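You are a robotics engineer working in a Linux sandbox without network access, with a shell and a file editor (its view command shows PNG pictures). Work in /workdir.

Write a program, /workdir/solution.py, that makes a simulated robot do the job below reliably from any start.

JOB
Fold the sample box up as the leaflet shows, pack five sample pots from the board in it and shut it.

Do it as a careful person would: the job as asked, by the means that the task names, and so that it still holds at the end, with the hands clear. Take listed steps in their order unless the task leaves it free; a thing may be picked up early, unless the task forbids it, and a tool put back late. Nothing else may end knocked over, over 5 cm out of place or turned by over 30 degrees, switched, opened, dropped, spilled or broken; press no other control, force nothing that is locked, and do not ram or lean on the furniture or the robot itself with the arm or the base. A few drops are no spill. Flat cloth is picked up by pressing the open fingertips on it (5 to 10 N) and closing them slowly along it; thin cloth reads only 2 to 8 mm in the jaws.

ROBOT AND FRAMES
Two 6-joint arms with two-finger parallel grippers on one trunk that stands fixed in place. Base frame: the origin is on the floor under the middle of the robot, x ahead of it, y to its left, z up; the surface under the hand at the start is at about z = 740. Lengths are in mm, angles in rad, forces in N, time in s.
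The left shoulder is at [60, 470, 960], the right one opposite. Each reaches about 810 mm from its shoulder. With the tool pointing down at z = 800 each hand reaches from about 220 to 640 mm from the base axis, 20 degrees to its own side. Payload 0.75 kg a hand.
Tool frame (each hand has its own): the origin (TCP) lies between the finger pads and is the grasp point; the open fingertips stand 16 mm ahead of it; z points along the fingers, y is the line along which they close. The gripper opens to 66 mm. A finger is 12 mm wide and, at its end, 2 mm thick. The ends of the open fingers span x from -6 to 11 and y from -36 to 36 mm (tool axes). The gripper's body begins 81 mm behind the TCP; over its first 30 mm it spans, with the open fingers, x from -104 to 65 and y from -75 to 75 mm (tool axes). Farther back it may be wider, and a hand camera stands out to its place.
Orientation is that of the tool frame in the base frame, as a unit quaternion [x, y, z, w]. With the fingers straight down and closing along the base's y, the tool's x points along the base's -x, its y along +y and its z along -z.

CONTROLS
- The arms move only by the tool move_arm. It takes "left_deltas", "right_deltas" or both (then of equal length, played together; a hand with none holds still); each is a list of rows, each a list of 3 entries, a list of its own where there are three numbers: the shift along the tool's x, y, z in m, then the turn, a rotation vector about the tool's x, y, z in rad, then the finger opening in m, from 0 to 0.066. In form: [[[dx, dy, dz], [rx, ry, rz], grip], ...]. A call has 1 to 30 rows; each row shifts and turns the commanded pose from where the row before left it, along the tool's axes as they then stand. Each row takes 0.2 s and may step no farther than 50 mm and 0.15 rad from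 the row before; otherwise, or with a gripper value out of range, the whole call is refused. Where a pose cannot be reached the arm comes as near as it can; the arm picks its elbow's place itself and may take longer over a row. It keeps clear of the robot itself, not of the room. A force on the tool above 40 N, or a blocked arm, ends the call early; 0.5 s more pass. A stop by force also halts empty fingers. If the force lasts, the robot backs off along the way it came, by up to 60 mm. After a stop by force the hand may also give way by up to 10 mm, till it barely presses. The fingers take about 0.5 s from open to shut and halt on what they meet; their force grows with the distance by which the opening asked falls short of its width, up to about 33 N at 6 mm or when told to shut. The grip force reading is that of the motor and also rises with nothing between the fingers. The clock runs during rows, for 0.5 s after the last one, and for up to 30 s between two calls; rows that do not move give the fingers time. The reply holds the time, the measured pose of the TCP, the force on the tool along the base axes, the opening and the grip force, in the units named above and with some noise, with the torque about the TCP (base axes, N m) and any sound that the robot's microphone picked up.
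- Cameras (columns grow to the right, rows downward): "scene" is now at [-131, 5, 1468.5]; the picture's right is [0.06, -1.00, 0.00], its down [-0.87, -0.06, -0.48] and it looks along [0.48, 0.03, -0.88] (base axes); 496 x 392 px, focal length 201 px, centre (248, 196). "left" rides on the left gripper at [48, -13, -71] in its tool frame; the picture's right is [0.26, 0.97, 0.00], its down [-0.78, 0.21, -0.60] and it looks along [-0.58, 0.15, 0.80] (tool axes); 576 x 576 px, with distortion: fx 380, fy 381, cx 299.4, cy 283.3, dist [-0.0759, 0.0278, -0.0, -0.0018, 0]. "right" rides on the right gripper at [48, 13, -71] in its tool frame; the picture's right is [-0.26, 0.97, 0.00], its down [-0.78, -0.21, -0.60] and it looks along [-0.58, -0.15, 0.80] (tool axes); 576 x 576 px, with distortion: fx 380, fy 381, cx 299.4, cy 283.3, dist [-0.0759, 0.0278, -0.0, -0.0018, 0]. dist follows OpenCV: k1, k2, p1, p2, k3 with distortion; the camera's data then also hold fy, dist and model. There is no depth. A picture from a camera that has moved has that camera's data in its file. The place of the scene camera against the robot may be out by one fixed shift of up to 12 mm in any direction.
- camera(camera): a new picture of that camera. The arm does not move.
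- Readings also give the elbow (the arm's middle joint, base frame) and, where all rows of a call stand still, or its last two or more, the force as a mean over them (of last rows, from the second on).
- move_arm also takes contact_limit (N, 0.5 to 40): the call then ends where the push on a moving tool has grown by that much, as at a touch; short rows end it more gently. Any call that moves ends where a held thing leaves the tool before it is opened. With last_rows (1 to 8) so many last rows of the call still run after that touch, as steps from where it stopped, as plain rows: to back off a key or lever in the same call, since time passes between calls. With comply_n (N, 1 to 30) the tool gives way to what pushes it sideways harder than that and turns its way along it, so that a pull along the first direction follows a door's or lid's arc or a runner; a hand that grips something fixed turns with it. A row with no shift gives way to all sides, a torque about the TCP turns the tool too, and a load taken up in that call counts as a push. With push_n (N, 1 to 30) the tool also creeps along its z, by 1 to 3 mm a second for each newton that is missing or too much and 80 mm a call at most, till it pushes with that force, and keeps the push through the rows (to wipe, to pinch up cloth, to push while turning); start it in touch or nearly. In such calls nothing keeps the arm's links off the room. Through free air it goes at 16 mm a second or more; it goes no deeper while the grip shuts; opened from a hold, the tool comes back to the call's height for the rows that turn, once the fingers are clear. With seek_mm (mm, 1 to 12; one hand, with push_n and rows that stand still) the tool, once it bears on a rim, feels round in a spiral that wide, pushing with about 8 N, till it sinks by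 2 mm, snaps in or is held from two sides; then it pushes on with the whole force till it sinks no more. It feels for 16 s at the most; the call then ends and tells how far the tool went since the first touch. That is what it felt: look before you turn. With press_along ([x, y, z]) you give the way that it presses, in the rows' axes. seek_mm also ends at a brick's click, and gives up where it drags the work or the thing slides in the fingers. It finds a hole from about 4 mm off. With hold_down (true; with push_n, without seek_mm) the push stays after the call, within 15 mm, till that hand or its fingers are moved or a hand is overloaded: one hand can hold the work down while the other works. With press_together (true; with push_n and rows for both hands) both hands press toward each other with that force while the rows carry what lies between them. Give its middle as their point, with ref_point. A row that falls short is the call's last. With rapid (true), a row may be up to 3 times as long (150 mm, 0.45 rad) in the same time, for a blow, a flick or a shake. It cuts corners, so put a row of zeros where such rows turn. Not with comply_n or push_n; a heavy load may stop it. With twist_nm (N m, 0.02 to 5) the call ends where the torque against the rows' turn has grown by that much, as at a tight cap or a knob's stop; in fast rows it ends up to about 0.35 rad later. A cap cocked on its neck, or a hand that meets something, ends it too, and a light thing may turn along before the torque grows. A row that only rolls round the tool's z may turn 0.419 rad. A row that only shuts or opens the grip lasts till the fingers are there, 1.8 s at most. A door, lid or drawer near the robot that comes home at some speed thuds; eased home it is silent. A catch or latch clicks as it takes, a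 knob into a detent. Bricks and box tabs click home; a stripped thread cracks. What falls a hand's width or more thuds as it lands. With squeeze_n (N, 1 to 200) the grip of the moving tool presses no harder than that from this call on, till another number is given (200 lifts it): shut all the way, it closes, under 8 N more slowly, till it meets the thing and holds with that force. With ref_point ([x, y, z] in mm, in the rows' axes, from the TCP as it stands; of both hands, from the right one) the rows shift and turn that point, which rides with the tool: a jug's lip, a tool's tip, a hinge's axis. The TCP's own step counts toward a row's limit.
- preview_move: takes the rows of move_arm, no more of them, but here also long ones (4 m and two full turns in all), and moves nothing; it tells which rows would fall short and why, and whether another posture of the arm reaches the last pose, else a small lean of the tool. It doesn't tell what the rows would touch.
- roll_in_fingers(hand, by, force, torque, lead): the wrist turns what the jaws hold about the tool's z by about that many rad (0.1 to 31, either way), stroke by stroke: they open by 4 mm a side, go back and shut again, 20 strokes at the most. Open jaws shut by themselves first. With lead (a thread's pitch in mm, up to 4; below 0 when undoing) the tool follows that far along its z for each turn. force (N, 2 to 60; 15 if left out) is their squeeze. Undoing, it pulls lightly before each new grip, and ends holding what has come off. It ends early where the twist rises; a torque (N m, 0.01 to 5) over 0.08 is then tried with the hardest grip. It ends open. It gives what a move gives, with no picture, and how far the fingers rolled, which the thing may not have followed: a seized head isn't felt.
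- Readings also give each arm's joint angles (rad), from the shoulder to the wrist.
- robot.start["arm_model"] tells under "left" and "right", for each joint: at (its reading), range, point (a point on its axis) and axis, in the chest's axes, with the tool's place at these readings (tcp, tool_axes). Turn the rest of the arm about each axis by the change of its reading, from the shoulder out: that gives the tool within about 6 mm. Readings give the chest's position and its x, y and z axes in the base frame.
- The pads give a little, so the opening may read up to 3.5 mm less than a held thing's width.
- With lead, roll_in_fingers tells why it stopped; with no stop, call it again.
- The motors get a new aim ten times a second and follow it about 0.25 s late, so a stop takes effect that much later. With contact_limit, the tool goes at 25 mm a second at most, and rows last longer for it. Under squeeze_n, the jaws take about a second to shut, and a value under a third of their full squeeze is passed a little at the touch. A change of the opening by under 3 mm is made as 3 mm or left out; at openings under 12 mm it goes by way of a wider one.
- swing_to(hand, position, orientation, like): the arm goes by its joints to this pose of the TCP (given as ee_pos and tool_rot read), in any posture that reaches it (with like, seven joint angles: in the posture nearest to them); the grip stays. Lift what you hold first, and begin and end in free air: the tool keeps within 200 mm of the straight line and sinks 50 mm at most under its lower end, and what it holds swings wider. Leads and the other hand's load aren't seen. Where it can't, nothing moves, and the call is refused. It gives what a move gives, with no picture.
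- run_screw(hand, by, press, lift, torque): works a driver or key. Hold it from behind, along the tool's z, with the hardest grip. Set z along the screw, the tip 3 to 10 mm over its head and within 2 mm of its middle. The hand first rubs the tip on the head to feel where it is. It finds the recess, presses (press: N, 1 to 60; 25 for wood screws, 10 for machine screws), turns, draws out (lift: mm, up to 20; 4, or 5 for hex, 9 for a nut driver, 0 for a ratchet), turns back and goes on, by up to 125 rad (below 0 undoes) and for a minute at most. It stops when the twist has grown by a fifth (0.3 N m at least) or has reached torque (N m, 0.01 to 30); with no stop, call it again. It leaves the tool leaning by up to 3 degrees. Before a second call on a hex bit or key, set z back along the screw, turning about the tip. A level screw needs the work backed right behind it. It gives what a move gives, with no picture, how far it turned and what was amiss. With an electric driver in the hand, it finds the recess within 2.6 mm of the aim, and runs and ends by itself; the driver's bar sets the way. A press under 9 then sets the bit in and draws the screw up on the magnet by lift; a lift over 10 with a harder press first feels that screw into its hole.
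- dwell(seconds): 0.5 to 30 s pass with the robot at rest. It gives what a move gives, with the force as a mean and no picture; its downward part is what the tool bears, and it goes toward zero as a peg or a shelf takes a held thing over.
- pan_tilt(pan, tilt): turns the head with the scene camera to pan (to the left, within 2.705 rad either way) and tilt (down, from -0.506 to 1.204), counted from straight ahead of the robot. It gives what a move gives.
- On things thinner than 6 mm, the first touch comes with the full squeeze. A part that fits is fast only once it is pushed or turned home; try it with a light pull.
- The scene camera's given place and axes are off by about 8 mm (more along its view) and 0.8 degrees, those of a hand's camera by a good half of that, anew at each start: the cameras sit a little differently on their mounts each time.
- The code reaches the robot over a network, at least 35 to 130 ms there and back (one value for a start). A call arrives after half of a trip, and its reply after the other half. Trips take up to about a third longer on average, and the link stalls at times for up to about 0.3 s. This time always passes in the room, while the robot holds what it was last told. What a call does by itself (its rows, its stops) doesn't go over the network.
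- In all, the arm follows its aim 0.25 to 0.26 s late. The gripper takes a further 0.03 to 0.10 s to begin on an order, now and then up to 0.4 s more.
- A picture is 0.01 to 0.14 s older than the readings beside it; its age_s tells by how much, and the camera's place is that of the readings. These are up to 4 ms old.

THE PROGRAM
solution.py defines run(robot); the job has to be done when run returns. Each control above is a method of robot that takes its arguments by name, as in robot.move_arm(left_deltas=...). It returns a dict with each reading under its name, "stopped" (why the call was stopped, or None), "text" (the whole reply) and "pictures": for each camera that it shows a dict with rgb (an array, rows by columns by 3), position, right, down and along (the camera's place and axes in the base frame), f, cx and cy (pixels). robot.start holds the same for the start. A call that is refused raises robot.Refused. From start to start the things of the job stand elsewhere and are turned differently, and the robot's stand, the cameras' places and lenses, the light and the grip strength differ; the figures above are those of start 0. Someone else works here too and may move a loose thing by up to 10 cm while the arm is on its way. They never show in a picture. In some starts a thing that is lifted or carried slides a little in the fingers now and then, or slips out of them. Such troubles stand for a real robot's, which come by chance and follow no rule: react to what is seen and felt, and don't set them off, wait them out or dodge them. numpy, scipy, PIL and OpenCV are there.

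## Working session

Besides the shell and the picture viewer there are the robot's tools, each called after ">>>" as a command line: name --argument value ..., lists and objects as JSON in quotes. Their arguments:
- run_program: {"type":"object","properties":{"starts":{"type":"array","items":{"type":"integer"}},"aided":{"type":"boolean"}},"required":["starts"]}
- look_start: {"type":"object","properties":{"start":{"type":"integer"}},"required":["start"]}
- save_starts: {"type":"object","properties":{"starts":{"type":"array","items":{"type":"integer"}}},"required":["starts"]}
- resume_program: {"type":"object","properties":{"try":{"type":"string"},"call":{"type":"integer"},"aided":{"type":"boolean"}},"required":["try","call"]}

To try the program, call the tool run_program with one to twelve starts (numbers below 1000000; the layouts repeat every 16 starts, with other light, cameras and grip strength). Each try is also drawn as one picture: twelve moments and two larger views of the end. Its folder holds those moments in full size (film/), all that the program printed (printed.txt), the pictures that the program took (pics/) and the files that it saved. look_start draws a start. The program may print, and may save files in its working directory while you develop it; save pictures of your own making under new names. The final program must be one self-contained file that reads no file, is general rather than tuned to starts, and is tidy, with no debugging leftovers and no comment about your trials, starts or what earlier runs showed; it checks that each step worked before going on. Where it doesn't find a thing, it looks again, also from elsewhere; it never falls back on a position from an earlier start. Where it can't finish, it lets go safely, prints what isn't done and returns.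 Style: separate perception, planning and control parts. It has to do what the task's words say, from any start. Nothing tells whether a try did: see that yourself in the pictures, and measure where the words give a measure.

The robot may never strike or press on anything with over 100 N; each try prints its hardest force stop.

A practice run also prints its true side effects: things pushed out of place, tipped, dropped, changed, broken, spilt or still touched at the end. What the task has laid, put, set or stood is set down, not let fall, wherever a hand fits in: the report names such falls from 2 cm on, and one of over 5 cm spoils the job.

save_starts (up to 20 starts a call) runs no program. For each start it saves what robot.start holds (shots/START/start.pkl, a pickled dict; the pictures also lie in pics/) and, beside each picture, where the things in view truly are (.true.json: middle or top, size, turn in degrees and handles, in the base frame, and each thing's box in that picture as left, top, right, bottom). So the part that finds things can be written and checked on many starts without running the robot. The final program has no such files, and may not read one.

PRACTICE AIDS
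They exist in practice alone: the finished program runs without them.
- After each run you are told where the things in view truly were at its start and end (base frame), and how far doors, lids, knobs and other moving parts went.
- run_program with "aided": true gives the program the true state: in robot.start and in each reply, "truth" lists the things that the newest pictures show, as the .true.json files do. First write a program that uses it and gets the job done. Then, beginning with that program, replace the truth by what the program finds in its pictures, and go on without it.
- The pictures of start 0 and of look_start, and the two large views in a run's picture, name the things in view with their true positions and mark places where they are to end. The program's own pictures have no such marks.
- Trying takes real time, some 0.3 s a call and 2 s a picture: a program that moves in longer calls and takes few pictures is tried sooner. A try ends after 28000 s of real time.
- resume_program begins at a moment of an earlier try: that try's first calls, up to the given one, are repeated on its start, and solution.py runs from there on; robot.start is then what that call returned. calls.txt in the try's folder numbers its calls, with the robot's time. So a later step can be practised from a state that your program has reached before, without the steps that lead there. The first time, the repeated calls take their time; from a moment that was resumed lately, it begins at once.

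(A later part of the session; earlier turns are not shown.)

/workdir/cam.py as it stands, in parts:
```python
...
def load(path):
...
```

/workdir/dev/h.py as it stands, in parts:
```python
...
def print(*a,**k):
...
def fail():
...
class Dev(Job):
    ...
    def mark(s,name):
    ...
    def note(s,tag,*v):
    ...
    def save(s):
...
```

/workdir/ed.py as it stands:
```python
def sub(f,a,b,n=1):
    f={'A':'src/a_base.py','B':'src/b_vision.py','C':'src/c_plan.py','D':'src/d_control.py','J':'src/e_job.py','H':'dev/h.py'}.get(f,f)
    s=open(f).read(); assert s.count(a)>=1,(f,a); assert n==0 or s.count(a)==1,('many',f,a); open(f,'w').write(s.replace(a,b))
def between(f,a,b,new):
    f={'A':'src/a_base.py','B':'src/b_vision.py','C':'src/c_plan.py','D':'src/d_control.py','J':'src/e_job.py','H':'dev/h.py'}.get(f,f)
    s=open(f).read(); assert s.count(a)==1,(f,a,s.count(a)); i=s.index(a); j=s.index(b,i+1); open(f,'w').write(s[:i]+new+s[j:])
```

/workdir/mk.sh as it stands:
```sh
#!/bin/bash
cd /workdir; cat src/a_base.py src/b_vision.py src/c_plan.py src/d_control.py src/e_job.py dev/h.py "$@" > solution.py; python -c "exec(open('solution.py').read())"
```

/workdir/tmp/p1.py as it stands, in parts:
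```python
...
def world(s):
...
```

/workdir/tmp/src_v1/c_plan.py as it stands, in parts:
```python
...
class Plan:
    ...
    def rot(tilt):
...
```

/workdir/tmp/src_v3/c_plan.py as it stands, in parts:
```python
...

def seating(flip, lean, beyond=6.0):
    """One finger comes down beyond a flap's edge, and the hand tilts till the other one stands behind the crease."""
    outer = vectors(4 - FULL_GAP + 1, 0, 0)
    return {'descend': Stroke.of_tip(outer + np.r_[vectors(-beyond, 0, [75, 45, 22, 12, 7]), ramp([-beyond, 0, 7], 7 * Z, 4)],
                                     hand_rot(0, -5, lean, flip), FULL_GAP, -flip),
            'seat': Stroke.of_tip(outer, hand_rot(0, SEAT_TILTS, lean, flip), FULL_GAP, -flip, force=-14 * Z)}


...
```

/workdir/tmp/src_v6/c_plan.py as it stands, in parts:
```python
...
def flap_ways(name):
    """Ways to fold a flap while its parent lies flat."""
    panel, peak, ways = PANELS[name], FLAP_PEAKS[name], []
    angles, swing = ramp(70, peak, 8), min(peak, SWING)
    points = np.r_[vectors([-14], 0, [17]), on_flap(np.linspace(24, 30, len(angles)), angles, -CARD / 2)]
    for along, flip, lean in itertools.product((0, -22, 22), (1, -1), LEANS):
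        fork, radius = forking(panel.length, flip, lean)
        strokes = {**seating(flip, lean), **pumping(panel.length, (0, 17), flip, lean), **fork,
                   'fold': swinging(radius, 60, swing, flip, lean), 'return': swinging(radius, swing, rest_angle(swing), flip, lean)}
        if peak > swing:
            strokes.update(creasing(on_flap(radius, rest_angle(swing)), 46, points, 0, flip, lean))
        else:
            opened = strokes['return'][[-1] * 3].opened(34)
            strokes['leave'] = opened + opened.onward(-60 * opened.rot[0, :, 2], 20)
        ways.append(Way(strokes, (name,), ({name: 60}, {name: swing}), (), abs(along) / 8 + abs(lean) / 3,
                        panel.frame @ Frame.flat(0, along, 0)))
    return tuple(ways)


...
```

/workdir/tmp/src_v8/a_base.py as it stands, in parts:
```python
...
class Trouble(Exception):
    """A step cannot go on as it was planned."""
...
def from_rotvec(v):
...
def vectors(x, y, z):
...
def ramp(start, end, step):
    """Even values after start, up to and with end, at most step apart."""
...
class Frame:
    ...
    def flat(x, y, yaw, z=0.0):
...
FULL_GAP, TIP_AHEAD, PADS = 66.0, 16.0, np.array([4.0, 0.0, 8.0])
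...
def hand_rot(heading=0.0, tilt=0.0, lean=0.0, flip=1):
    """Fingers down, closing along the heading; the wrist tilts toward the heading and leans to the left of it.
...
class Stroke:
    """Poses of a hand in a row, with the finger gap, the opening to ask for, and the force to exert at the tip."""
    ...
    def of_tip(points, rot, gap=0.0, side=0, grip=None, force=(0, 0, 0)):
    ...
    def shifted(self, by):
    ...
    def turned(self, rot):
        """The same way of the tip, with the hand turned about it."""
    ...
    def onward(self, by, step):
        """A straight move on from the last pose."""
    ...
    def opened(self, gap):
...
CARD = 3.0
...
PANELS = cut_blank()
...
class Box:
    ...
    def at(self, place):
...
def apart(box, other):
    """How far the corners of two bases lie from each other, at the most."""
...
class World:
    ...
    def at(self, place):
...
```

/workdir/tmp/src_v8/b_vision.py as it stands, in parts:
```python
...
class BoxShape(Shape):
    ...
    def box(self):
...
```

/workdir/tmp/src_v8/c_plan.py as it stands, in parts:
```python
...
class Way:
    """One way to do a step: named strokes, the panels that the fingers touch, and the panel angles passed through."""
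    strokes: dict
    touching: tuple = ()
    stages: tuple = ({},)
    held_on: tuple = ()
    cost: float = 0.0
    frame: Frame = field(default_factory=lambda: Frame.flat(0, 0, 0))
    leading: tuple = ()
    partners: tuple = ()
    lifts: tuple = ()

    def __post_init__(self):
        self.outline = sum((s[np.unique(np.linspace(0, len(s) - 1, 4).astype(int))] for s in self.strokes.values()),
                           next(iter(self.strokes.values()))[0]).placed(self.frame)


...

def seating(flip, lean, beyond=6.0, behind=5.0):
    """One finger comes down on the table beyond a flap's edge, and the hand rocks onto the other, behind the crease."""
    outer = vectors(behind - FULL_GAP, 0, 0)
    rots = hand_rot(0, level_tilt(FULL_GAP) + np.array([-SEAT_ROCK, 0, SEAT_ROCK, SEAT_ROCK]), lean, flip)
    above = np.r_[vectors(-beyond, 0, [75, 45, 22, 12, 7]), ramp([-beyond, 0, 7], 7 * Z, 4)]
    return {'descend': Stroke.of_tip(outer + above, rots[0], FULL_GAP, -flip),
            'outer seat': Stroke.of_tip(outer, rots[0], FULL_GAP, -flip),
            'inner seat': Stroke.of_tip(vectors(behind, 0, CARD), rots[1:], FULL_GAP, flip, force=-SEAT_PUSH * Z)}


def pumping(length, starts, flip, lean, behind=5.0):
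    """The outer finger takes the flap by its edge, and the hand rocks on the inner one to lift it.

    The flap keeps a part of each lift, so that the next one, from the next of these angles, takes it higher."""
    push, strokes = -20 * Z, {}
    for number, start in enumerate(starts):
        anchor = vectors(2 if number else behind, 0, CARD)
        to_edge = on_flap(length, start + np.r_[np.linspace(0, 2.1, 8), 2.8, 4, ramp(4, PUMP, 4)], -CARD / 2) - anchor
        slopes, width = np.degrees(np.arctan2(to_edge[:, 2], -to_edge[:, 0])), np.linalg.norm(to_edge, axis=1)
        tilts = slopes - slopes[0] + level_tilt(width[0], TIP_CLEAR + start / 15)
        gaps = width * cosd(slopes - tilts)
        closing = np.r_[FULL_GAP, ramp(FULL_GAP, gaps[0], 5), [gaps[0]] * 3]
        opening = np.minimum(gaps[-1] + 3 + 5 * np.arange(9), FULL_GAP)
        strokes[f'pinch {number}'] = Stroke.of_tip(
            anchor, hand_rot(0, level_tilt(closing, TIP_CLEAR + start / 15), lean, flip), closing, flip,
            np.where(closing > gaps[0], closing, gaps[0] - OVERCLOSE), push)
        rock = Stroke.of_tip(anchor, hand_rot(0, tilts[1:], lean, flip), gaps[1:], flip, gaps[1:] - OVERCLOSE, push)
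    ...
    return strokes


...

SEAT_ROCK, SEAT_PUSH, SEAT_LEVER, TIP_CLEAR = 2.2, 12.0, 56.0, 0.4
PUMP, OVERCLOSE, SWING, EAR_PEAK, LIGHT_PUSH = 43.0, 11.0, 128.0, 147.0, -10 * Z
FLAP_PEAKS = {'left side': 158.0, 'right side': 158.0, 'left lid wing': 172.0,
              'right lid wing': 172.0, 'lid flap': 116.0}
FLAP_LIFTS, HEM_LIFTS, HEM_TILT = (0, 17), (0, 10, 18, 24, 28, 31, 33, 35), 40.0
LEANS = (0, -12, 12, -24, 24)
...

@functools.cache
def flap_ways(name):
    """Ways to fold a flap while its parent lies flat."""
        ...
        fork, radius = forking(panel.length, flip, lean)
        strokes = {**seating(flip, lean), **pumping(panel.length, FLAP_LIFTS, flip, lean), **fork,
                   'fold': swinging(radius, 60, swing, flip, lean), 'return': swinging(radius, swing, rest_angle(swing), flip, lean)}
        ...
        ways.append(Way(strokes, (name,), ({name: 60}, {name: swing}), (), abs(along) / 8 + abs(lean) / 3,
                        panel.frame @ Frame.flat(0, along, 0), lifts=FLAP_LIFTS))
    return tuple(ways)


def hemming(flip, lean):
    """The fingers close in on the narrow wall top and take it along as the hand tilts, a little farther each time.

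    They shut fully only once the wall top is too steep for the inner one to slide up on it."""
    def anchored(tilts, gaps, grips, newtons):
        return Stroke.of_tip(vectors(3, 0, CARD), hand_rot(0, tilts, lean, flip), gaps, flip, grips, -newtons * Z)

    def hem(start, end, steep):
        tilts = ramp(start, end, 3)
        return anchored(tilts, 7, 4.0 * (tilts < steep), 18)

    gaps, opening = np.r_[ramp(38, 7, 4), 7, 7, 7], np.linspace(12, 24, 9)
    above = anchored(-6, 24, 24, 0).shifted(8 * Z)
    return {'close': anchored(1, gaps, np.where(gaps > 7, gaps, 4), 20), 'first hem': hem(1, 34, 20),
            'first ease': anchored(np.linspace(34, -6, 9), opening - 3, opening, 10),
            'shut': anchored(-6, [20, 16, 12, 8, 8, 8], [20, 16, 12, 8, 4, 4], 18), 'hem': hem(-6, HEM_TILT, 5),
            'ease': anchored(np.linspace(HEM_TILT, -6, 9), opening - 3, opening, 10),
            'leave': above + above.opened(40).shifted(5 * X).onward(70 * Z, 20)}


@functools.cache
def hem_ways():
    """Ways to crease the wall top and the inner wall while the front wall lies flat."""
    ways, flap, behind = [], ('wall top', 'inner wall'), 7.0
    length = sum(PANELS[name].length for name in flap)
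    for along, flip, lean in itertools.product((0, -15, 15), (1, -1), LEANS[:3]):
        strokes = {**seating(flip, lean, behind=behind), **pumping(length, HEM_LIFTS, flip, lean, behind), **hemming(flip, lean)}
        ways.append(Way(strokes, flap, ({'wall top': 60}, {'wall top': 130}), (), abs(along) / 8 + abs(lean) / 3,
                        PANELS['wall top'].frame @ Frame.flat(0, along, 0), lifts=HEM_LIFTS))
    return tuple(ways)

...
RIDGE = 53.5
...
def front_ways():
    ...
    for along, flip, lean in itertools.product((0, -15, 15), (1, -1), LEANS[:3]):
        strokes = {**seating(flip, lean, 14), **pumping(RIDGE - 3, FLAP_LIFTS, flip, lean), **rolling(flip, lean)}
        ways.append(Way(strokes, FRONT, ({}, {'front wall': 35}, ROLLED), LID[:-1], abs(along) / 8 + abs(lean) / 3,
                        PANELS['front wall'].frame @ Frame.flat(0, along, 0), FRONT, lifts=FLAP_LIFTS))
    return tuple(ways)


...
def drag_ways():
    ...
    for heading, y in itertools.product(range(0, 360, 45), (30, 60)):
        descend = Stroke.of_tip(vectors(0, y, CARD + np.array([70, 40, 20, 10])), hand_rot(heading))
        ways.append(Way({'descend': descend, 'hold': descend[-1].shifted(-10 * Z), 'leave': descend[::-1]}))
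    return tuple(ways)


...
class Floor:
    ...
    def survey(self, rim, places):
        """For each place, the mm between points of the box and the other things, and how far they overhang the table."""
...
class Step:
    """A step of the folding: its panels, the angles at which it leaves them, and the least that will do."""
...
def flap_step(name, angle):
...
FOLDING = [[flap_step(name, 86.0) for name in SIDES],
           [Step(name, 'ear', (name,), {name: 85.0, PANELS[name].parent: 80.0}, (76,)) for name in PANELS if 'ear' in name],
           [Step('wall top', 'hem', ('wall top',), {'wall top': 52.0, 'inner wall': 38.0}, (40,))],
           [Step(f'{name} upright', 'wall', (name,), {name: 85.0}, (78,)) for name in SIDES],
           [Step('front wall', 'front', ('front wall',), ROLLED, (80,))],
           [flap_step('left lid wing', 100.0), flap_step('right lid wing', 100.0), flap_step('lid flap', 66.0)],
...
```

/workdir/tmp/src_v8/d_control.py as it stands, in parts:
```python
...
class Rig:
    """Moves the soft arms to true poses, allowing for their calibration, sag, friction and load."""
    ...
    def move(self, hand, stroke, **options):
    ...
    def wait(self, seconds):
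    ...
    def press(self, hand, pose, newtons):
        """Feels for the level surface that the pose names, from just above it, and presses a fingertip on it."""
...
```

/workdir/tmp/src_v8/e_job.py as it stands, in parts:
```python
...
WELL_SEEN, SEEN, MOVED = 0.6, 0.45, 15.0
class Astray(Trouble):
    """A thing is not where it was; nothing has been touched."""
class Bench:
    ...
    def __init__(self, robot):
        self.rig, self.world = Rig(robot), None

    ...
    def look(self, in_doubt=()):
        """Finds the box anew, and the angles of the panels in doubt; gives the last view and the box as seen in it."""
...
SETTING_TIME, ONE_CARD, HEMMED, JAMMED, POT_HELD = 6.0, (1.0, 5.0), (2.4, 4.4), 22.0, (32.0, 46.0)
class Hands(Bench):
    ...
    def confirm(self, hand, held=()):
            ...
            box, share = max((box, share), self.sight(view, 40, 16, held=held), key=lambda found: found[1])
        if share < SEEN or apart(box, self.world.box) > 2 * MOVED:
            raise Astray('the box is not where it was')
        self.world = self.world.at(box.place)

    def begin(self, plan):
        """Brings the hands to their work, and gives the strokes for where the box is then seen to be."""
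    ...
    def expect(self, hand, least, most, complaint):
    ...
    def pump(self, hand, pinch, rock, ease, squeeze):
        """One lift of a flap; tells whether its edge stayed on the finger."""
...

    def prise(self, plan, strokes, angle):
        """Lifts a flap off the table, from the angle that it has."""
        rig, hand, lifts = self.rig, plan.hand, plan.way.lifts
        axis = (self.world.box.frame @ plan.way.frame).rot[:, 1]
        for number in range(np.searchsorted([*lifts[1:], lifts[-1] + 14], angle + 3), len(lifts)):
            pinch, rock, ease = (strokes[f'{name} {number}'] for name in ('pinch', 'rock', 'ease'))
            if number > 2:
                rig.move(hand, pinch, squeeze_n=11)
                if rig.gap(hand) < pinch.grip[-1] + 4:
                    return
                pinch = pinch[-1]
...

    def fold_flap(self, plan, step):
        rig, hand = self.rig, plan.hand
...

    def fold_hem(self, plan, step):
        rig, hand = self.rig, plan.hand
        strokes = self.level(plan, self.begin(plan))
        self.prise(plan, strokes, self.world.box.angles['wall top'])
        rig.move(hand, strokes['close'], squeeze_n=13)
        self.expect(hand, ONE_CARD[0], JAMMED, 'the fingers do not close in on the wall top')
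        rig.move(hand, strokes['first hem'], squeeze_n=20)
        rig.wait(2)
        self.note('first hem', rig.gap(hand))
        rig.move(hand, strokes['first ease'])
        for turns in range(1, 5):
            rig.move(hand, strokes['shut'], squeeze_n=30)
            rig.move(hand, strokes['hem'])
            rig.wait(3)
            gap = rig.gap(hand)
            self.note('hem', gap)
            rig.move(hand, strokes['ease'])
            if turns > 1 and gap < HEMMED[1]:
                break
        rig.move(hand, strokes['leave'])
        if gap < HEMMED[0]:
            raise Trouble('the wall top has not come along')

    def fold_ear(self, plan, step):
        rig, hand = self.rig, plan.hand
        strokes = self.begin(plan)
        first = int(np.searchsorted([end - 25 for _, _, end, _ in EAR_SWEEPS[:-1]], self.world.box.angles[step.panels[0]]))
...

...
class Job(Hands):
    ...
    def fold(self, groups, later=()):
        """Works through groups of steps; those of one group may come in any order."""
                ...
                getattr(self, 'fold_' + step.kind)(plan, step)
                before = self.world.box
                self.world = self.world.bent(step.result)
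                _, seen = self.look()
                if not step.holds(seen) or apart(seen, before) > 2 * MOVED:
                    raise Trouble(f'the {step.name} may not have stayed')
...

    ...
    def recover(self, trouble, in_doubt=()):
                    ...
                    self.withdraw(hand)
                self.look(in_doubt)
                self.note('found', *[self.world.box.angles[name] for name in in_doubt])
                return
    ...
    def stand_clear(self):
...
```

>>> run_program --starts '[1,6,9,12]' --aided true

```text
start 1: the program ran to its end; ended at 175 s after 71 calls; force stops 1, the hardest at 40 N; side effects: none; picture: runs/091_start1/film.png
truly, at the start (base frame, mm): sample box middle [315.0, 136.0, 741.0], turned -98.0 degrees; sample pot middle [314.0, -292.0, 761.0], turned -177.0 degrees; sample box inside top [316.0, 135.0, 743.0], turned -98.0 degrees; sample pot middle [412.0, -152.0, 761.0], turned 115.0 degrees; sample pot middle [322.0, -141.0, 761.0], turned 132.0 degrees; sample pot middle [363.0, -222.0, 761.0], turned 149.0 degrees; sample pot middle [273.0, -211.0, 761.0], turned 166.0 degrees; sample box right side middle [297.0, 11.0, 741.0], turned to 0.0 degrees (shut 90.0, open 0.0); sample box right back ear middle [395.0, -3.0, 741.0], turned to 0.0 degrees (shut 90.0, open 0.0); sample box back wall middle [413.0, 122.0, 741.0], turned to -0.0 degrees (shut 90.0, open 0.0); sample box right lid wing middle [492.0, -6.0, 741.0], turned to 0.0 degrees (shut 90.0, open 0.0); sample box lid middle [505.0, 109.0, 741.0], turned to 0.0 degrees (shut 90.0, open 0.0); sample box front wall middle [217.0, 149.0, 741.0], turned to -0.0 degrees (shut 90.0, open 0.0); board middle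 [330.0, -199.0, 744.0], turned 145.0 degrees; sample box left side middle [332.0, 260.0, 741.0], turned to 0.0 degrees (shut 90.0, open 0.0); sample box left back ear middle [429.0, 247.0, 741.0], turned to 0.0 degrees (shut 90.0, open 0.0)
truly, at the end (base frame, mm): sample box middle [317.0, 115.0, 742.0], turned -98.0 degrees; sample pot middle [314.0, -292.0, 761.0], turned -177.0 degrees; sample box inside top [318.0, 114.0, 743.0], turned -98.0 degrees; sample pot middle [412.0, -152.0, 761.0], turned 115.0 degrees; sample pot middle [322.0, -141.0, 761.0], turned 132.0 degrees; sample pot middle [363.0, -222.0, 761.0], turned 149.0 degrees; sample pot middle [273.0, -211.0, 761.0], turned 166.0 degrees; sample box front wall middle [219.0, 128.0, 742.0], turned to 0.0 degrees (shut 90.0, open 0.0); sample box wall top middle [191.0, 132.0, 742.0], turned to -0.0 degrees (shut 90.0, open 0.0); sample box right front ear middle [200.0, 4.0, 742.0], turned to 0.0 degrees (shut 90.0, open 0.0); sample box right side middle [299.0, -10.0, 742.0], turned to 0.0 degrees (shut 90.0, open 0.0); sample box inner wall middle [164.0, 136.0, 742.0], turned to -0.0 degrees (shut 90.0, open 0.0); sample box back wall middle [414.0, 101.0, 742.0], turned to -0.0 degrees (shut 90.0, open 0.0); sample box right back ear middle [396.0, -24.0, 742.0], turned to 0.0 degrees (shut 90.0, open 0.0); sample box left front ear middle [235.0, 253.0, 743.0], turned to 0.0 degrees (shut 90.0, open 0.0); sample box left side middle [334.0, 239.0, 743.0], turned to 4.5 degrees (shut 90.0, open 0.0)
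truly, parts that move: sample box right side turns from 90 (shut) to 0 (open) degrees: 0 at the start, 0 to 0 on the way, 0 at the end; sample box right back ear turns from 90 (shut) to 0 (open) degrees: 0 at the start, 0 to 0 on the way, 0 at the end; sample box back wall turns from 90 (shut) to 0 (open) degrees: -0 at the start, -0 to -0 on the way, -0 at the end; sample box right lid wing turns from 90 (shut) to 0 (open) degrees: 0 at the start, 0 to 0 on the way, 0 at the end; sample box lid turns from 90 (shut) to 0 (open) degrees: 0 at the start, 0 to 0 on the way, -0 at the end; sample box front wall turns from 90 (shut) to 0 (open) degrees: -0 at the start, -0 to -0 on the way, 0 at the end; sample box left side turns from 90 (shut) to 0 (open) degrees: 0 at the start, 0 to 19.4 on the way, 4.5 at the end; sample box left back ear turns from 90 (shut) to 0 (open) degrees: 0 at the start, 0 to 0 on the way, 0 at the end

start 6: the program ran to its end; ended at 254 s after 107 calls; force stops 0; side effects: none; picture: runs/091_start6/film.png
truly, at the start (base frame, mm): sample box middle [370.0, 232.0, 741.0], turned -65.0 degrees; sample pot middle [491.0, -49.0, 761.0], turned -165.0 degrees; sample box inside top [371.0, 233.0, 743.0], turned -65.0 degrees; sample pot middle [404.0, -22.0, 761.0], turned 178.0 degrees; sample pot middle [506.0, -132.0, 761.0], turned -131.0 degrees; sample pot middle [420.0, -105.0, 761.0], turned -148.0 degrees; sample pot middle [475.0, 35.0, 761.0], turned 161.0 degrees; sample box right front ear middle [333.0, 76.0, 741.0], turned to -0.0 degrees (shut 90.0, open 0.0); sample box front wall middle [280.0, 190.0, 741.0], turned to -0.0 degrees (shut 90.0, open 0.0); sample box wall top middle [255.0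, 178.0, 741.0], turned to -0.0 degrees (shut 90.0, open 0.0); sample box inner wall middle [230.0, 167.0, 741.0], turned to -0.0 degrees (shut 90.0, open 0.0); sample box right side middle [424.0, 118.0, 741.0], turned to 0.0 degrees (shut 90.0, open 0.0); sample box left front ear middle [225.0, 304.0, 741.0], turned to -0.0 degrees (shut 90.0, open 0.0); sample box right back ear middle [512.0, 161.0, 741.0], turned to 0.0 degrees (shut 90.0, open 0.0); sample box back wall middle [459.0, 275.0, 741.0], turned to -0.0 degrees (shut 90.0, open 0.0); sample box left side middle [316.0, 346.0, 741.0], turned to 0.0 degrees (shut 90.0, open 0.0)
truly, at the end (base frame, mm): sample box middle [385.0, 205.0, 742.0], turned -74.0 degrees; sample pot middle [491.0, -52.0, 761.0], turned -164.0 degrees; sample box inside top [386.0, 206.0, 743.0], turned -74.0 degrees; sample pot middle [405.0, -26.0, 761.0], turned 179.0 degrees; sample pot middle [509.0, -135.0, 761.0], turned -130.0 degrees; sample pot middle [422.0, -109.0, 761.0], turned -147.0 degrees; sample pot middle [474.0, 32.0, 761.0], turned 162.0 degrees; sample box front wall middle [289.0, 179.0, 742.0], turned to 0.0 degrees (shut 90.0, open 0.0); sample box right front ear middle [322.0, 57.0, 742.0], turned to 0.2 degrees (shut 90.0, open 0.0); sample box wall top middle [263.0, 171.0, 742.0], turned to -0.0 degrees (shut 90.0, open 0.0); sample box inner wall middle [236.0, 164.0, 742.0], turned to -0.0 degrees (shut 90.0, open 0.0); sample box right side middle [419.0, 84.0, 742.0], turned to -0.0 degrees (shut 90.0, open 0.0); sample box left front ear middle [254.0, 300.0, 742.0], turned to 0.0 degrees (shut 90.0, open 0.0); sample box back wall middle [480.0, 232.0, 742.0], turned to -0.0 degrees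 (shut 90.0, open 0.0); sample box right back ear middle [513.0, 111.0, 742.0], turned to 0.0 degrees (shut 90.0, open 0.0); sample box left side middle [350.0, 327.0, 742.0], turned to 1.2 degrees (shut 90.0, open 0.0)
truly, parts that move: sample box right front ear turns from 90 (shut) to 0 (open) degrees: -0 at the start, -0 to 0.2 on the way, 0.2 at the end; sample box front wall turns from 90 (shut) to 0 (open) degrees: -0 at the start, -0 to -0 on the way, 0 at the end; sample box wall top turns from 90 (shut) to 0 (open) degrees: -0 at the start, -0 to -0 on the way, -0 at the end; sample box inner wall turns from 90 (shut) to 0 (open) degrees: -0 at the start, -0 to -0 on the way, -0 at the end; sample box right side turns from 90 (shut) to 0 (open) degrees: 0 at the start, 0 to 0 on the way, -0 at the end; sample box left front ear turns from 90 (shut) to 0 (open) degrees: -0 at the start, -0 to -0 on the way, 0 at the end; sample box right back ear turns from 90 (shut) to 0 (open) degrees: 0 at the start, 0 to 0 on the way, 0 at the end; sample box back wall turns from 90 (shut) to 0 (open) degrees: -0 at the start, -0 to -0 on the way, -0 at the end

start 9: the program ran to its end; ended at 187 s after 72 calls; force stops 0; side effects: none; picture: runs/091_start9/film.png
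truly, at the start (base frame, mm): sample box middle [344.0, 172.0, 741.0], turned -68.0 degrees; sample pot middle [455.0, -207.0, 761.0], turned -122.0 degrees; sample box inside top [346.0, 172.0, 743.0], turned -68.0 degrees; sample pot middle [426.0, -127.0, 761.0], turned -156.0 degrees; sample pot middle [397.0, -47.0, 761.0], turned 170.0 degrees; sample pot middle [336.0, -115.0, 761.0], turned -173.0 degrees; sample pot middle [365.0, -194.0, 761.0], turned -139.0 degrees; sample box right side middle [391.0, 55.0, 741.0], turned to 0.0 degrees (shut 90.0, open 0.0); sample box front wall middle [253.0, 135.0, 741.0], turned to -0.0 degrees (shut 90.0, open 0.0); sample box right front ear middle [298.0, 18.0, 741.0], turned to -0.0 degrees (shut 90.0, open 0.0); sample box wall top middle [227.0, 125.0, 741.0], turned to -0.0 degrees (shut 90.0, open 0.0); sample box inner wall middle [201.0, 115.0, 741.0], turned to -0.0 degrees (shut 90.0, open 0.0); sample box back wall middle [436.0, 208.0, 741.0], turned to -0.0 degrees (shut 90.0, open 0.0); sample box right back ear middle [482.0, 91.0, 741.0], turned to 0.0 degrees (shut 90.0, open 0.0); sample box left side middle [298.0, 289.0, 741.0], turned to 0.0 degrees (shut 90.0, open 0.0); sample box left front ear middle [205.0, 252.0, 741.0], turned to -0.0 degrees (shut 90.0, open 0.0)
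truly, at the end (base frame, mm): sample box middle [355.0, 146.0, 742.0], turned -74.0 degrees; sample pot middle [455.0, -207.0, 761.0], turned -122.0 degrees; sample box inside top [356.0, 147.0, 743.0], turned -74.0 degrees; sample pot middle [426.0, -127.0, 761.0], turned -156.0 degrees; sample pot middle [397.0, -47.0, 761.0], turned 170.0 degrees; sample pot middle [336.0, -115.0, 761.0], turned -173.0 degrees; sample pot middle [365.0, -194.0, 761.0], turned -139.0 degrees; sample box left side middle [320.0, 268.0, 742.0], turned to 0.0 degrees (shut 90.0, open 0.0); sample box back wall middle [449.0, 173.0, 742.0], turned to -0.0 degrees (shut 90.0, open 0.0); sample box left back ear middle [414.0, 294.0, 742.0], turned to 0.0 degrees (shut 90.0, open 0.0); sample box front wall middle [260.0, 119.0, 742.0], turned to 0.0 degrees (shut 90.0, open 0.0); sample box left front ear middle [224.0, 240.0, 742.0], turned to 0.0 degrees (shut 90.0, open 0.0); sample box wall top middle [233.0, 111.0, 742.0], turned to -0.0 degrees (shut 90.0, open 0.0); sample box left lid wing middle [510.0, 311.0, 743.0], turned to 3.8 degrees (shut 90.0, open 0.0); sample box lid middle [539.0, 199.0, 742.0], turned to 0.0 degrees (shut 90.0, open 0.0); sample box right side middle [389.0, 25.0, 742.0], turned to -0.0 degrees (shut 90.0, open 0.0)
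truly, parts that move: sample box right side turns from 90 (shut) to 0 (open) degrees: 0 at the start, 0 to 0 on the way, -0 at the end; sample box front wall turns from 90 (shut) to 0 (open) degrees: -0 at the start, -0 to -0 on the way, 0 at the end; sample box right front ear turns from 90 (shut) to 0 (open) degrees: -0 at the start, -0 to -0 on the way, -0 at the end; sample box wall top turns from 90 (shut) to 0 (open) degrees: -0 at the start, -0 to -0 on the way, -0 at the end; sample box inner wall turns from 90 (shut) to 0 (open) degrees: -0 at the start, -0 to -0 on the way, -0 at the end; sample box back wall turns from 90 (shut) to 0 (open) degrees: -0 at the start, -0.1 to -0 on the way, -0 at the end; sample box right back ear turns from 90 (shut) to 0 (open) degrees: 0 at the start, 0 to 0 on the way, 0 at the end; sample box left side turns from 90 (shut) to 0 (open) degrees: 0 at the start, 0 to 0 on the way, 0 at the end

start 12: the program ran to its end; ended at 269 s after 108 calls; force stops 0; side effects: none; picture: runs/091_start12/film.png
truly, at the start (base frame, mm): sample box middle [336.0, 204.0, 741.0], turned -102.0 degrees; sample pot middle [415.0, -126.0, 761.0], turned 168.0 degrees; sample box inside top [337.0, 203.0, 743.0], turned -102.0 degrees; sample pot middle [552.0, -64.0, 761.0], turned 117.0 degrees; sample pot middle [462.0, -55.0, 761.0], turned 134.0 degrees; sample pot middle [458.0, -205.0, 761.0], turned -175.0 degrees; sample pot middle [505.0, -134.0, 761.0], turned 151.0 degrees; sample box right side middle [310.0, 80.0, 741.0], turned to 0.0 degrees (shut 90.0, open 0.0); sample box right back ear middle [407.0, 61.0, 741.0], turned to 0.0 degrees (shut 90.0, open 0.0); sample box back wall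 middle [432.0, 184.0, 741.0], turned to -0.0 degrees (shut 90.0, open 0.0); sample box right front ear middle [213.0, 100.0, 741.0], turned to -0.0 degrees (shut 90.0, open 0.0); sample box front wall middle [239.0, 223.0, 741.0], turned to -0.0 degrees (shut 90.0, open 0.0); sample box wall top middle [211.0, 229.0, 741.0], turned to -0.0 degrees (shut 90.0, open 0.0); sample box inner wall middle [185.0, 234.0, 741.0], turned to -0.0 degrees (shut 90.0, open 0.0); board middle [472.0, -112.0, 744.0], turned 147.0 degrees; sample box right lid wing middle [504.0, 51.0, 741.0], turned to 0.0 degrees (shut 90.0, open 0.0)
truly, at the end (base frame, mm): sample box middle [349.0, 141.0, 742.0], turned -98.0 degrees; sample pot middle [411.0, -145.0, 761.0], turned 167.0 degrees; sample box inside top [350.0, 141.0, 743.0], turned -98.0 degrees; sample pot middle [549.0, -83.0, 761.0], turned 116.0 degrees; sample pot middle [459.0, -74.0, 761.0], turned 133.0 degrees; sample pot middle [454.0, -225.0, 761.0], turned -176.0 degrees; sample pot middle [501.0, -154.0, 761.0], turned 150.0 degrees; sample box front wall middle [251.0, 155.0, 742.0], turned to 0.0 degrees (shut 90.0, open 0.0); sample box wall top middle [223.0, 159.0, 742.0], turned to -0.0 degrees (shut 90.0, open 0.0); sample box right front ear middle [232.0, 30.0, 742.0], turned to 0.0 degrees (shut 90.0, open 0.0); sample box right side middle [331.0, 16.0, 742.0], turned to 0.0 degrees (shut 90.0, open 0.0); sample box inner wall middle [196.0, 163.0, 742.0], turned to -0.0 degrees (shut 90.0, open 0.0); sample box back wall middle [447.0, 128.0, 742.0], turned to -0.0 degrees (shut 90.0, open 0.0); sample box right back ear middle [429.0, 3.0, 742.0], turned to 0.1 degrees (shut 90.0, open 0.0); sample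 box left front ear middle [267.0, 280.0, 744.0], turned to -0.0 degrees (shut 90.0, open 0.0); sample box left side middle [366.0, 266.0, 744.0], turned to 6.7 degrees (shut 90.0, open 0.0)
truly, parts that move: sample box right side turns from 90 (shut) to 0 (open) degrees: 0 at the start, 0 to 0 on the way, 0 at the end; sample box right back ear turns from 90 (shut) to 0 (open) degrees: 0 at the start, 0 to 0.1 on the way, 0.1 at the end; sample box back wall turns from 90 (shut) to 0 (open) degrees: -0 at the start, -0.1 to -0 on the way, -0 at the end; sample box right front ear turns from 90 (shut) to 0 (open) degrees: -0 at the start, -0 to -0 on the way, 0 at the end; sample box front wall turns from 90 (shut) to 0 (open) degrees: -0 at the start, -0 to -0 on the way, 0 at the end; sample box wall top turns from 90 (shut) to 0 (open) degrees: -0 at the start, -0 to -0 on the way, -0 at the end; sample box inner wall turns from 90 (shut) to 0 (open) degrees: -0 at the start, -0 to -0 on the way, -0 at the end; sample box right lid wing turns from 90 (shut) to 0 (open) degrees: 0 at the start, 0 to 0 on the way, -0 at the end
```

```bash
cd /workdir; cat > tmp/st.py <<'EOF'
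import pickle,glob,sys,numpy as np
n=sys.argv[1];R={}
for f in sorted(glob.glob(f'runs/{n}_*/all.pkl')):
    for o in pickle.load(open(f,'rb')): R.setdefault(o[1:4],[]).append((f.split('start')[1].split('/')[0],o[0])+o[4:])
for k,v in R.items():
    print(k,' '.join('X' if o[4]==-99 else '.' if o[4]>11 else 's' for o in v),' g2 %.1f moved %.1f Fmax %.0f'%(np.median([o[3] for o in v]),np.median([o[6] for o in v]),max(o[5] for o in v)))
print([(o[0],''.join(w[0] for w in o[1].split())) for o in v])
EOF
python tmp/st.py 091; grep -h -A8 '##' runs/091_start9/out.txt | head -40
```

```text
(1.0, 17, 20) . . . . . .  g2 -3.5 moved 4.8 Fmax 32
(1.0, 14, 20) X . s . s .  g2 -9.5 moved 3.9 Fmax 31
(0.4, 17, 16) . . . . . .  g2 -3.3 moved 2.8 Fmax 27
(0.4, 14, 20) . . . . . .  g2 -4.7 moved 3.5 Fmax 33
(-0.1, 14, 17) . . . . . .  g2 -2.9 moved 3.1 Fmax 31
(0.4, 11, 20) . . s . . .  g2 -3.2 moved 4.0 Fmax 31
(0.4, 17, 20) . . . . . .  g2 -4.4 moved 4.4 Fmax 35
(0.4, 14, 16) . . . . . .  g2 -3.0 moved 2.8 Fmax 31
[('1', 'ls'), ('12', 'ls'), ('12', 'llw'), ('6', 'ls'), ('6', 'llw'), ('9', 'llw')]
## left lid wing left -1 -0.0 rest 3.8
   c  0.4 sq 14 P 16 gap  -0.9  -1.5 ang 18.4 F 26 moved  6.5
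   c  0.4 sq 17 P 16 gap  -1.2  -1.8 ang 15.0 F 26 moved  6.8
   c -0.1 sq 14 P 17 gap   0.1  -0.5 ang 17.4 F 26 moved  6.5
   c  0.4 sq 11 P 20 gap  -0.5  -1.2 ang 15.6 F 29 moved  6.8
   c  1.0 sq 14 P 20 gap  -2.5  -2.8 ang 16.8 F 31 moved  6.5
   c  0.4 sq 14 P 20 gap  -0.2  -0.9 ang 18.2 F 29 moved  4.1
   c  1.0 sq 17 P 20 gap   0.1  -0.5 ang 16.7 F 32 moved  3.2
   c  0.4 sq 17 P 20 gap   0.1  -0.5 ang 16.5 F 30 moved  7.8
```

```bash
cd /workdir; python - <<'EOF'
from ed import *
sub('C',"SEAT_ROCK, SEAT_PUSH, SEAT_LEVER, TIP_CLEAR = 2.2, 12.0, 56.0, 0.4","SEAT_ROCK, SEAT_PUSH, SEAT_LEVER, TIP_CLEAR = 2.2, 12.0, 56.0, 0.25")
sub('C',"push, strokes = -20 * Z, {}","push, strokes = -17 * Z, {}")
sub('C',"""'right lid wing': 172.0, 'lid flap': 116.0}
FLAP_LIFTS, HEM_LIFTS, HEM_TILT = (0, 17), (0, 10, 18, 24, 28, 31, 33, 35), 40.0""","""'right lid wing': 172.0, 'lid flap': 116.0, 'inner wall': 80.0}
FLAP_LIFTS, HEM_TILT, HEM_ANCHOR = (0, 17), 40.0, 8.0""")
sub('C',"def seating(flip, lean, beyond=6.0, behind=5.0):","def seating(flip, lean, beyond=6.0):")
sub('C',"vectors(behind - FULL_GAP, 0, 0)","vectors(BEHIND - FULL_GAP, 0, 0)")
sub('C',"Stroke.of_tip(vectors(behind, 0, CARD), rots[1:]","Stroke.of_tip(vectors(BEHIND, 0, CARD), rots[1:]")
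sub('C',"def pumping(length, starts, flip, lean, behind=5.0):","def pumping(length, flip, lean):")
sub('C',"for number, start in enumerate(starts):\n        anchor = vectors(2 if number else behind, 0, CARD)","for number, start in enumerate(FLAP_LIFTS):\n        anchor = vectors(2 if number else BEHIND, 0, CARD)")
sub('C',"SEAT_ROCK, SEAT_PUSH, SEAT_LEVER, TIP_CLEAR = 2.2, 12.0, 56.0, 0.25","SEAT_ROCK, SEAT_PUSH, SEAT_LEVER, TIP_CLEAR, BEHIND = 2.2, 12.0, 56.0, 0.25, 5.0")
sub('C',"pumping(panel.length, FLAP_LIFTS, flip, lean)","pumping(panel.length, flip, lean)")
sub('C',"pumping(RIDGE - 3, FLAP_LIFTS, flip, lean)","pumping(RIDGE - 3, flip, lean)")
sub('C',"panel.frame @ Frame.flat(0, along, 0), lifts=FLAP_LIFTS))","panel.frame @ Frame.flat(0, along, 0)))")
sub('C',"FRONT, lifts=FLAP_LIFTS))","FRONT))")
sub('C',"    partners: tuple = ()\n    lifts: tuple = ()\n","    partners: tuple = ()\n")
between('C',"def hemming(flip, lean):","@functools.cache\ndef ear_ways",'''def hemming(flip, lean):
    """One finger stands on the front wall, the other takes the narrow wall top along as the hand tilts.

    They shut fully only once the wall top is too steep for the inner one to slide up on it."""
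    def anchored(tilts, gaps, grips, newtons):
        return Stroke.of_tip(vectors(HEM_ANCHOR, 0, CARD), hand_rot(0, tilts, lean, flip), gaps, flip, grips, -newtons * Z)

    width = HEM_ANCHOR + PANELS['wall top'].length + CARD / 2
    gaps, opening = np.r_[ramp(FULL_GAP, width, 5), [width] * 3], np.linspace(12, 24, 9)
    first, tilts = ramp(-4, HEM_TILT, 3), ramp(-6, HEM_TILT, 3)
    standing, above = anchored(3, FULL_GAP, FULL_GAP, 0), anchored(-6, 24, 24, 0).shifted(8 * Z)
    return {'descend': standing[[0] * 3].shifted(vectors(0, 0, [75, 45, 15])), 'anchor': standing,
            'close': anchored(np.interp(gaps, [width, 40], [-4, 1]), gaps, np.where(gaps > width, gaps, width - 8), 18),
            'first hem': anchored(first, np.linspace(width, width - 3, len(first)), width - 8, 18),
            'draw': anchored(HEM_TILT, np.r_[ramp(width - 3, 7, 2), 7, 7], 0, 18),
            'ease': anchored(np.linspace(HEM_TILT, -6, 9), opening - 3, opening, 10),
            'shut': anchored(-6, [20, 16, 12, 8, 8, 8], [20, 16, 12, 8, 4, 4], 18),
            'hem': anchored(tilts, 7, 4.0 * (tilts < 5), 18),
            'leave': above + above.opened(40).shifted(5 * X).onward(70 * Z, 20)}


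@functools.cache
def hem_ways():
    """Ways to crease the wall top while the front wall lies flat and the inner wall stands up."""
    return tuple(Way(hemming(flip, lean), ('wall top', 'inner wall'), ({}, {'wall top': 90}), (), abs(along) / 8 + abs(lean) / 3,
                     PANELS['wall top'].frame @ Frame.flat(0, along, 0))
                 for along, flip, lean in itertools.product((0, -15, 15), (1, -1), LEANS[:3]))


''')
sub('C',"           [Step('wall top', 'hem', ('wall top',), {'wall top': 52.0, 'inner wall': 38.0}, (40,))],",
"           [flap_step('inner wall', 44.0)],\n           [Step('wall top', 'hem', ('wall top',), {'wall top': 52.0, 'inner wall': 42.0}, (40,))],")
sub('C',"CARD + np.array([70, 40, 20, 10])","CARD + np.array([170, 120, 70, 40, 20, 10])")
sub('C',"'leave': descend[::-1]}))","'leave': descend[:1:-1]}))")
between('J',"    def prise(self, plan, strokes, angle):","    def fold_flap",'''    def prise(self, plan, strokes, angle):
        """Lifts a flap off the table, from the angle that it has."""
        lower = from_rotvec(np.radians(-0.5) * (self.world.box.frame @ plan.way.frame).rot[:, 1])
        for number in range(np.searchsorted([*FLAP_LIFTS[1:], FLAP_LIFTS[-1] + 14], angle + 3), len(FLAP_LIFTS)):
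            pinch, rock, ease = (strokes[f'{name} {number}'] for name in ('pinch', 'rock', 'ease'))
            if not (self.pump(plan.hand, pinch, rock, ease, 12 if number else 16) or number
                    or self.pump(plan.hand, pinch.turned(lower), rock.turned(lower), ease, 18)):
                raise Trouble('the edge keeps slipping off the finger')

''')
between('J',"    def fold_hem(self, plan, step):","    def fold_ear",'''    def fold_hem(self, plan, step):
        rig, hand = self.rig, plan.hand
        strokes = self.begin(plan)
        rig.move(hand, strokes['descend'])
        rig.press(hand, strokes['anchor'], 18)
        rig.move(hand, strokes['close'], squeeze_n=15)
        self.expect(hand, 9, JAMMED, 'the fingers do not close in on the wall top')
        rig.move(hand, strokes['first hem'])
        self.note('first hem', rig.gap(hand))
        rig.move(hand, strokes['draw'], squeeze_n=30)
        rig.wait(2)
        self.note('drawn', rig.gap(hand))
        for turns in range(1, 5):
            rig.move(hand, strokes['ease'] + strokes['shut'])
            self.note('shut', rig.gap(hand))
            rig.move(hand, strokes['hem'])
            rig.wait(3)
            gap = rig.gap(hand)
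            self.note('hem', gap)
            if turns > 1 and gap < HEMMED[1]:
                break
        rig.move(hand, strokes['ease'] + strokes['leave'])
        if gap < HEMMED[0]:
            raise Trouble('the wall top has not come along')

''')
sub('J',"self.rig, self.world = Rig(robot), None","self.rig, self.world, self.false_alarm = Rig(robot), None, False")
sub('J','''        if share < SEEN or apart(box, self.world.box) > 2 * MOVED:
            raise Astray('the box is not where it was')
        self.world = self.world.at(box.place)
''','''        excused, self.false_alarm = self.false_alarm, False
        if share >= SEEN and apart(box, self.world.box) < 2 * MOVED:
            self.world = self.world.at(box.place)
        elif not excused:
            raise Astray('the box is not where it was')
''')
sub('J','''                self.look(in_doubt)
                self.note('found',''','''                before = self.world.box
                self.look(in_doubt)
                self.false_alarm = isinstance(trouble, Astray) and apart(before, self.world.box) < MOVED / 2
                self.note('found',''')
EOF
cat > dev/x10.py <<'EOF'
MOST_TROUBLES=2
def run(robot):
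    j=Dev(robot)
    try:
        if j.world is None: j.survey();j.mark('survey')
        j.fold(FOLDING[2:4]);j.stand_clear()
    except Exception: fail()
    finally: j.save()
EOF
./mk.sh dev/x10.py
```

```text
(no output)
```

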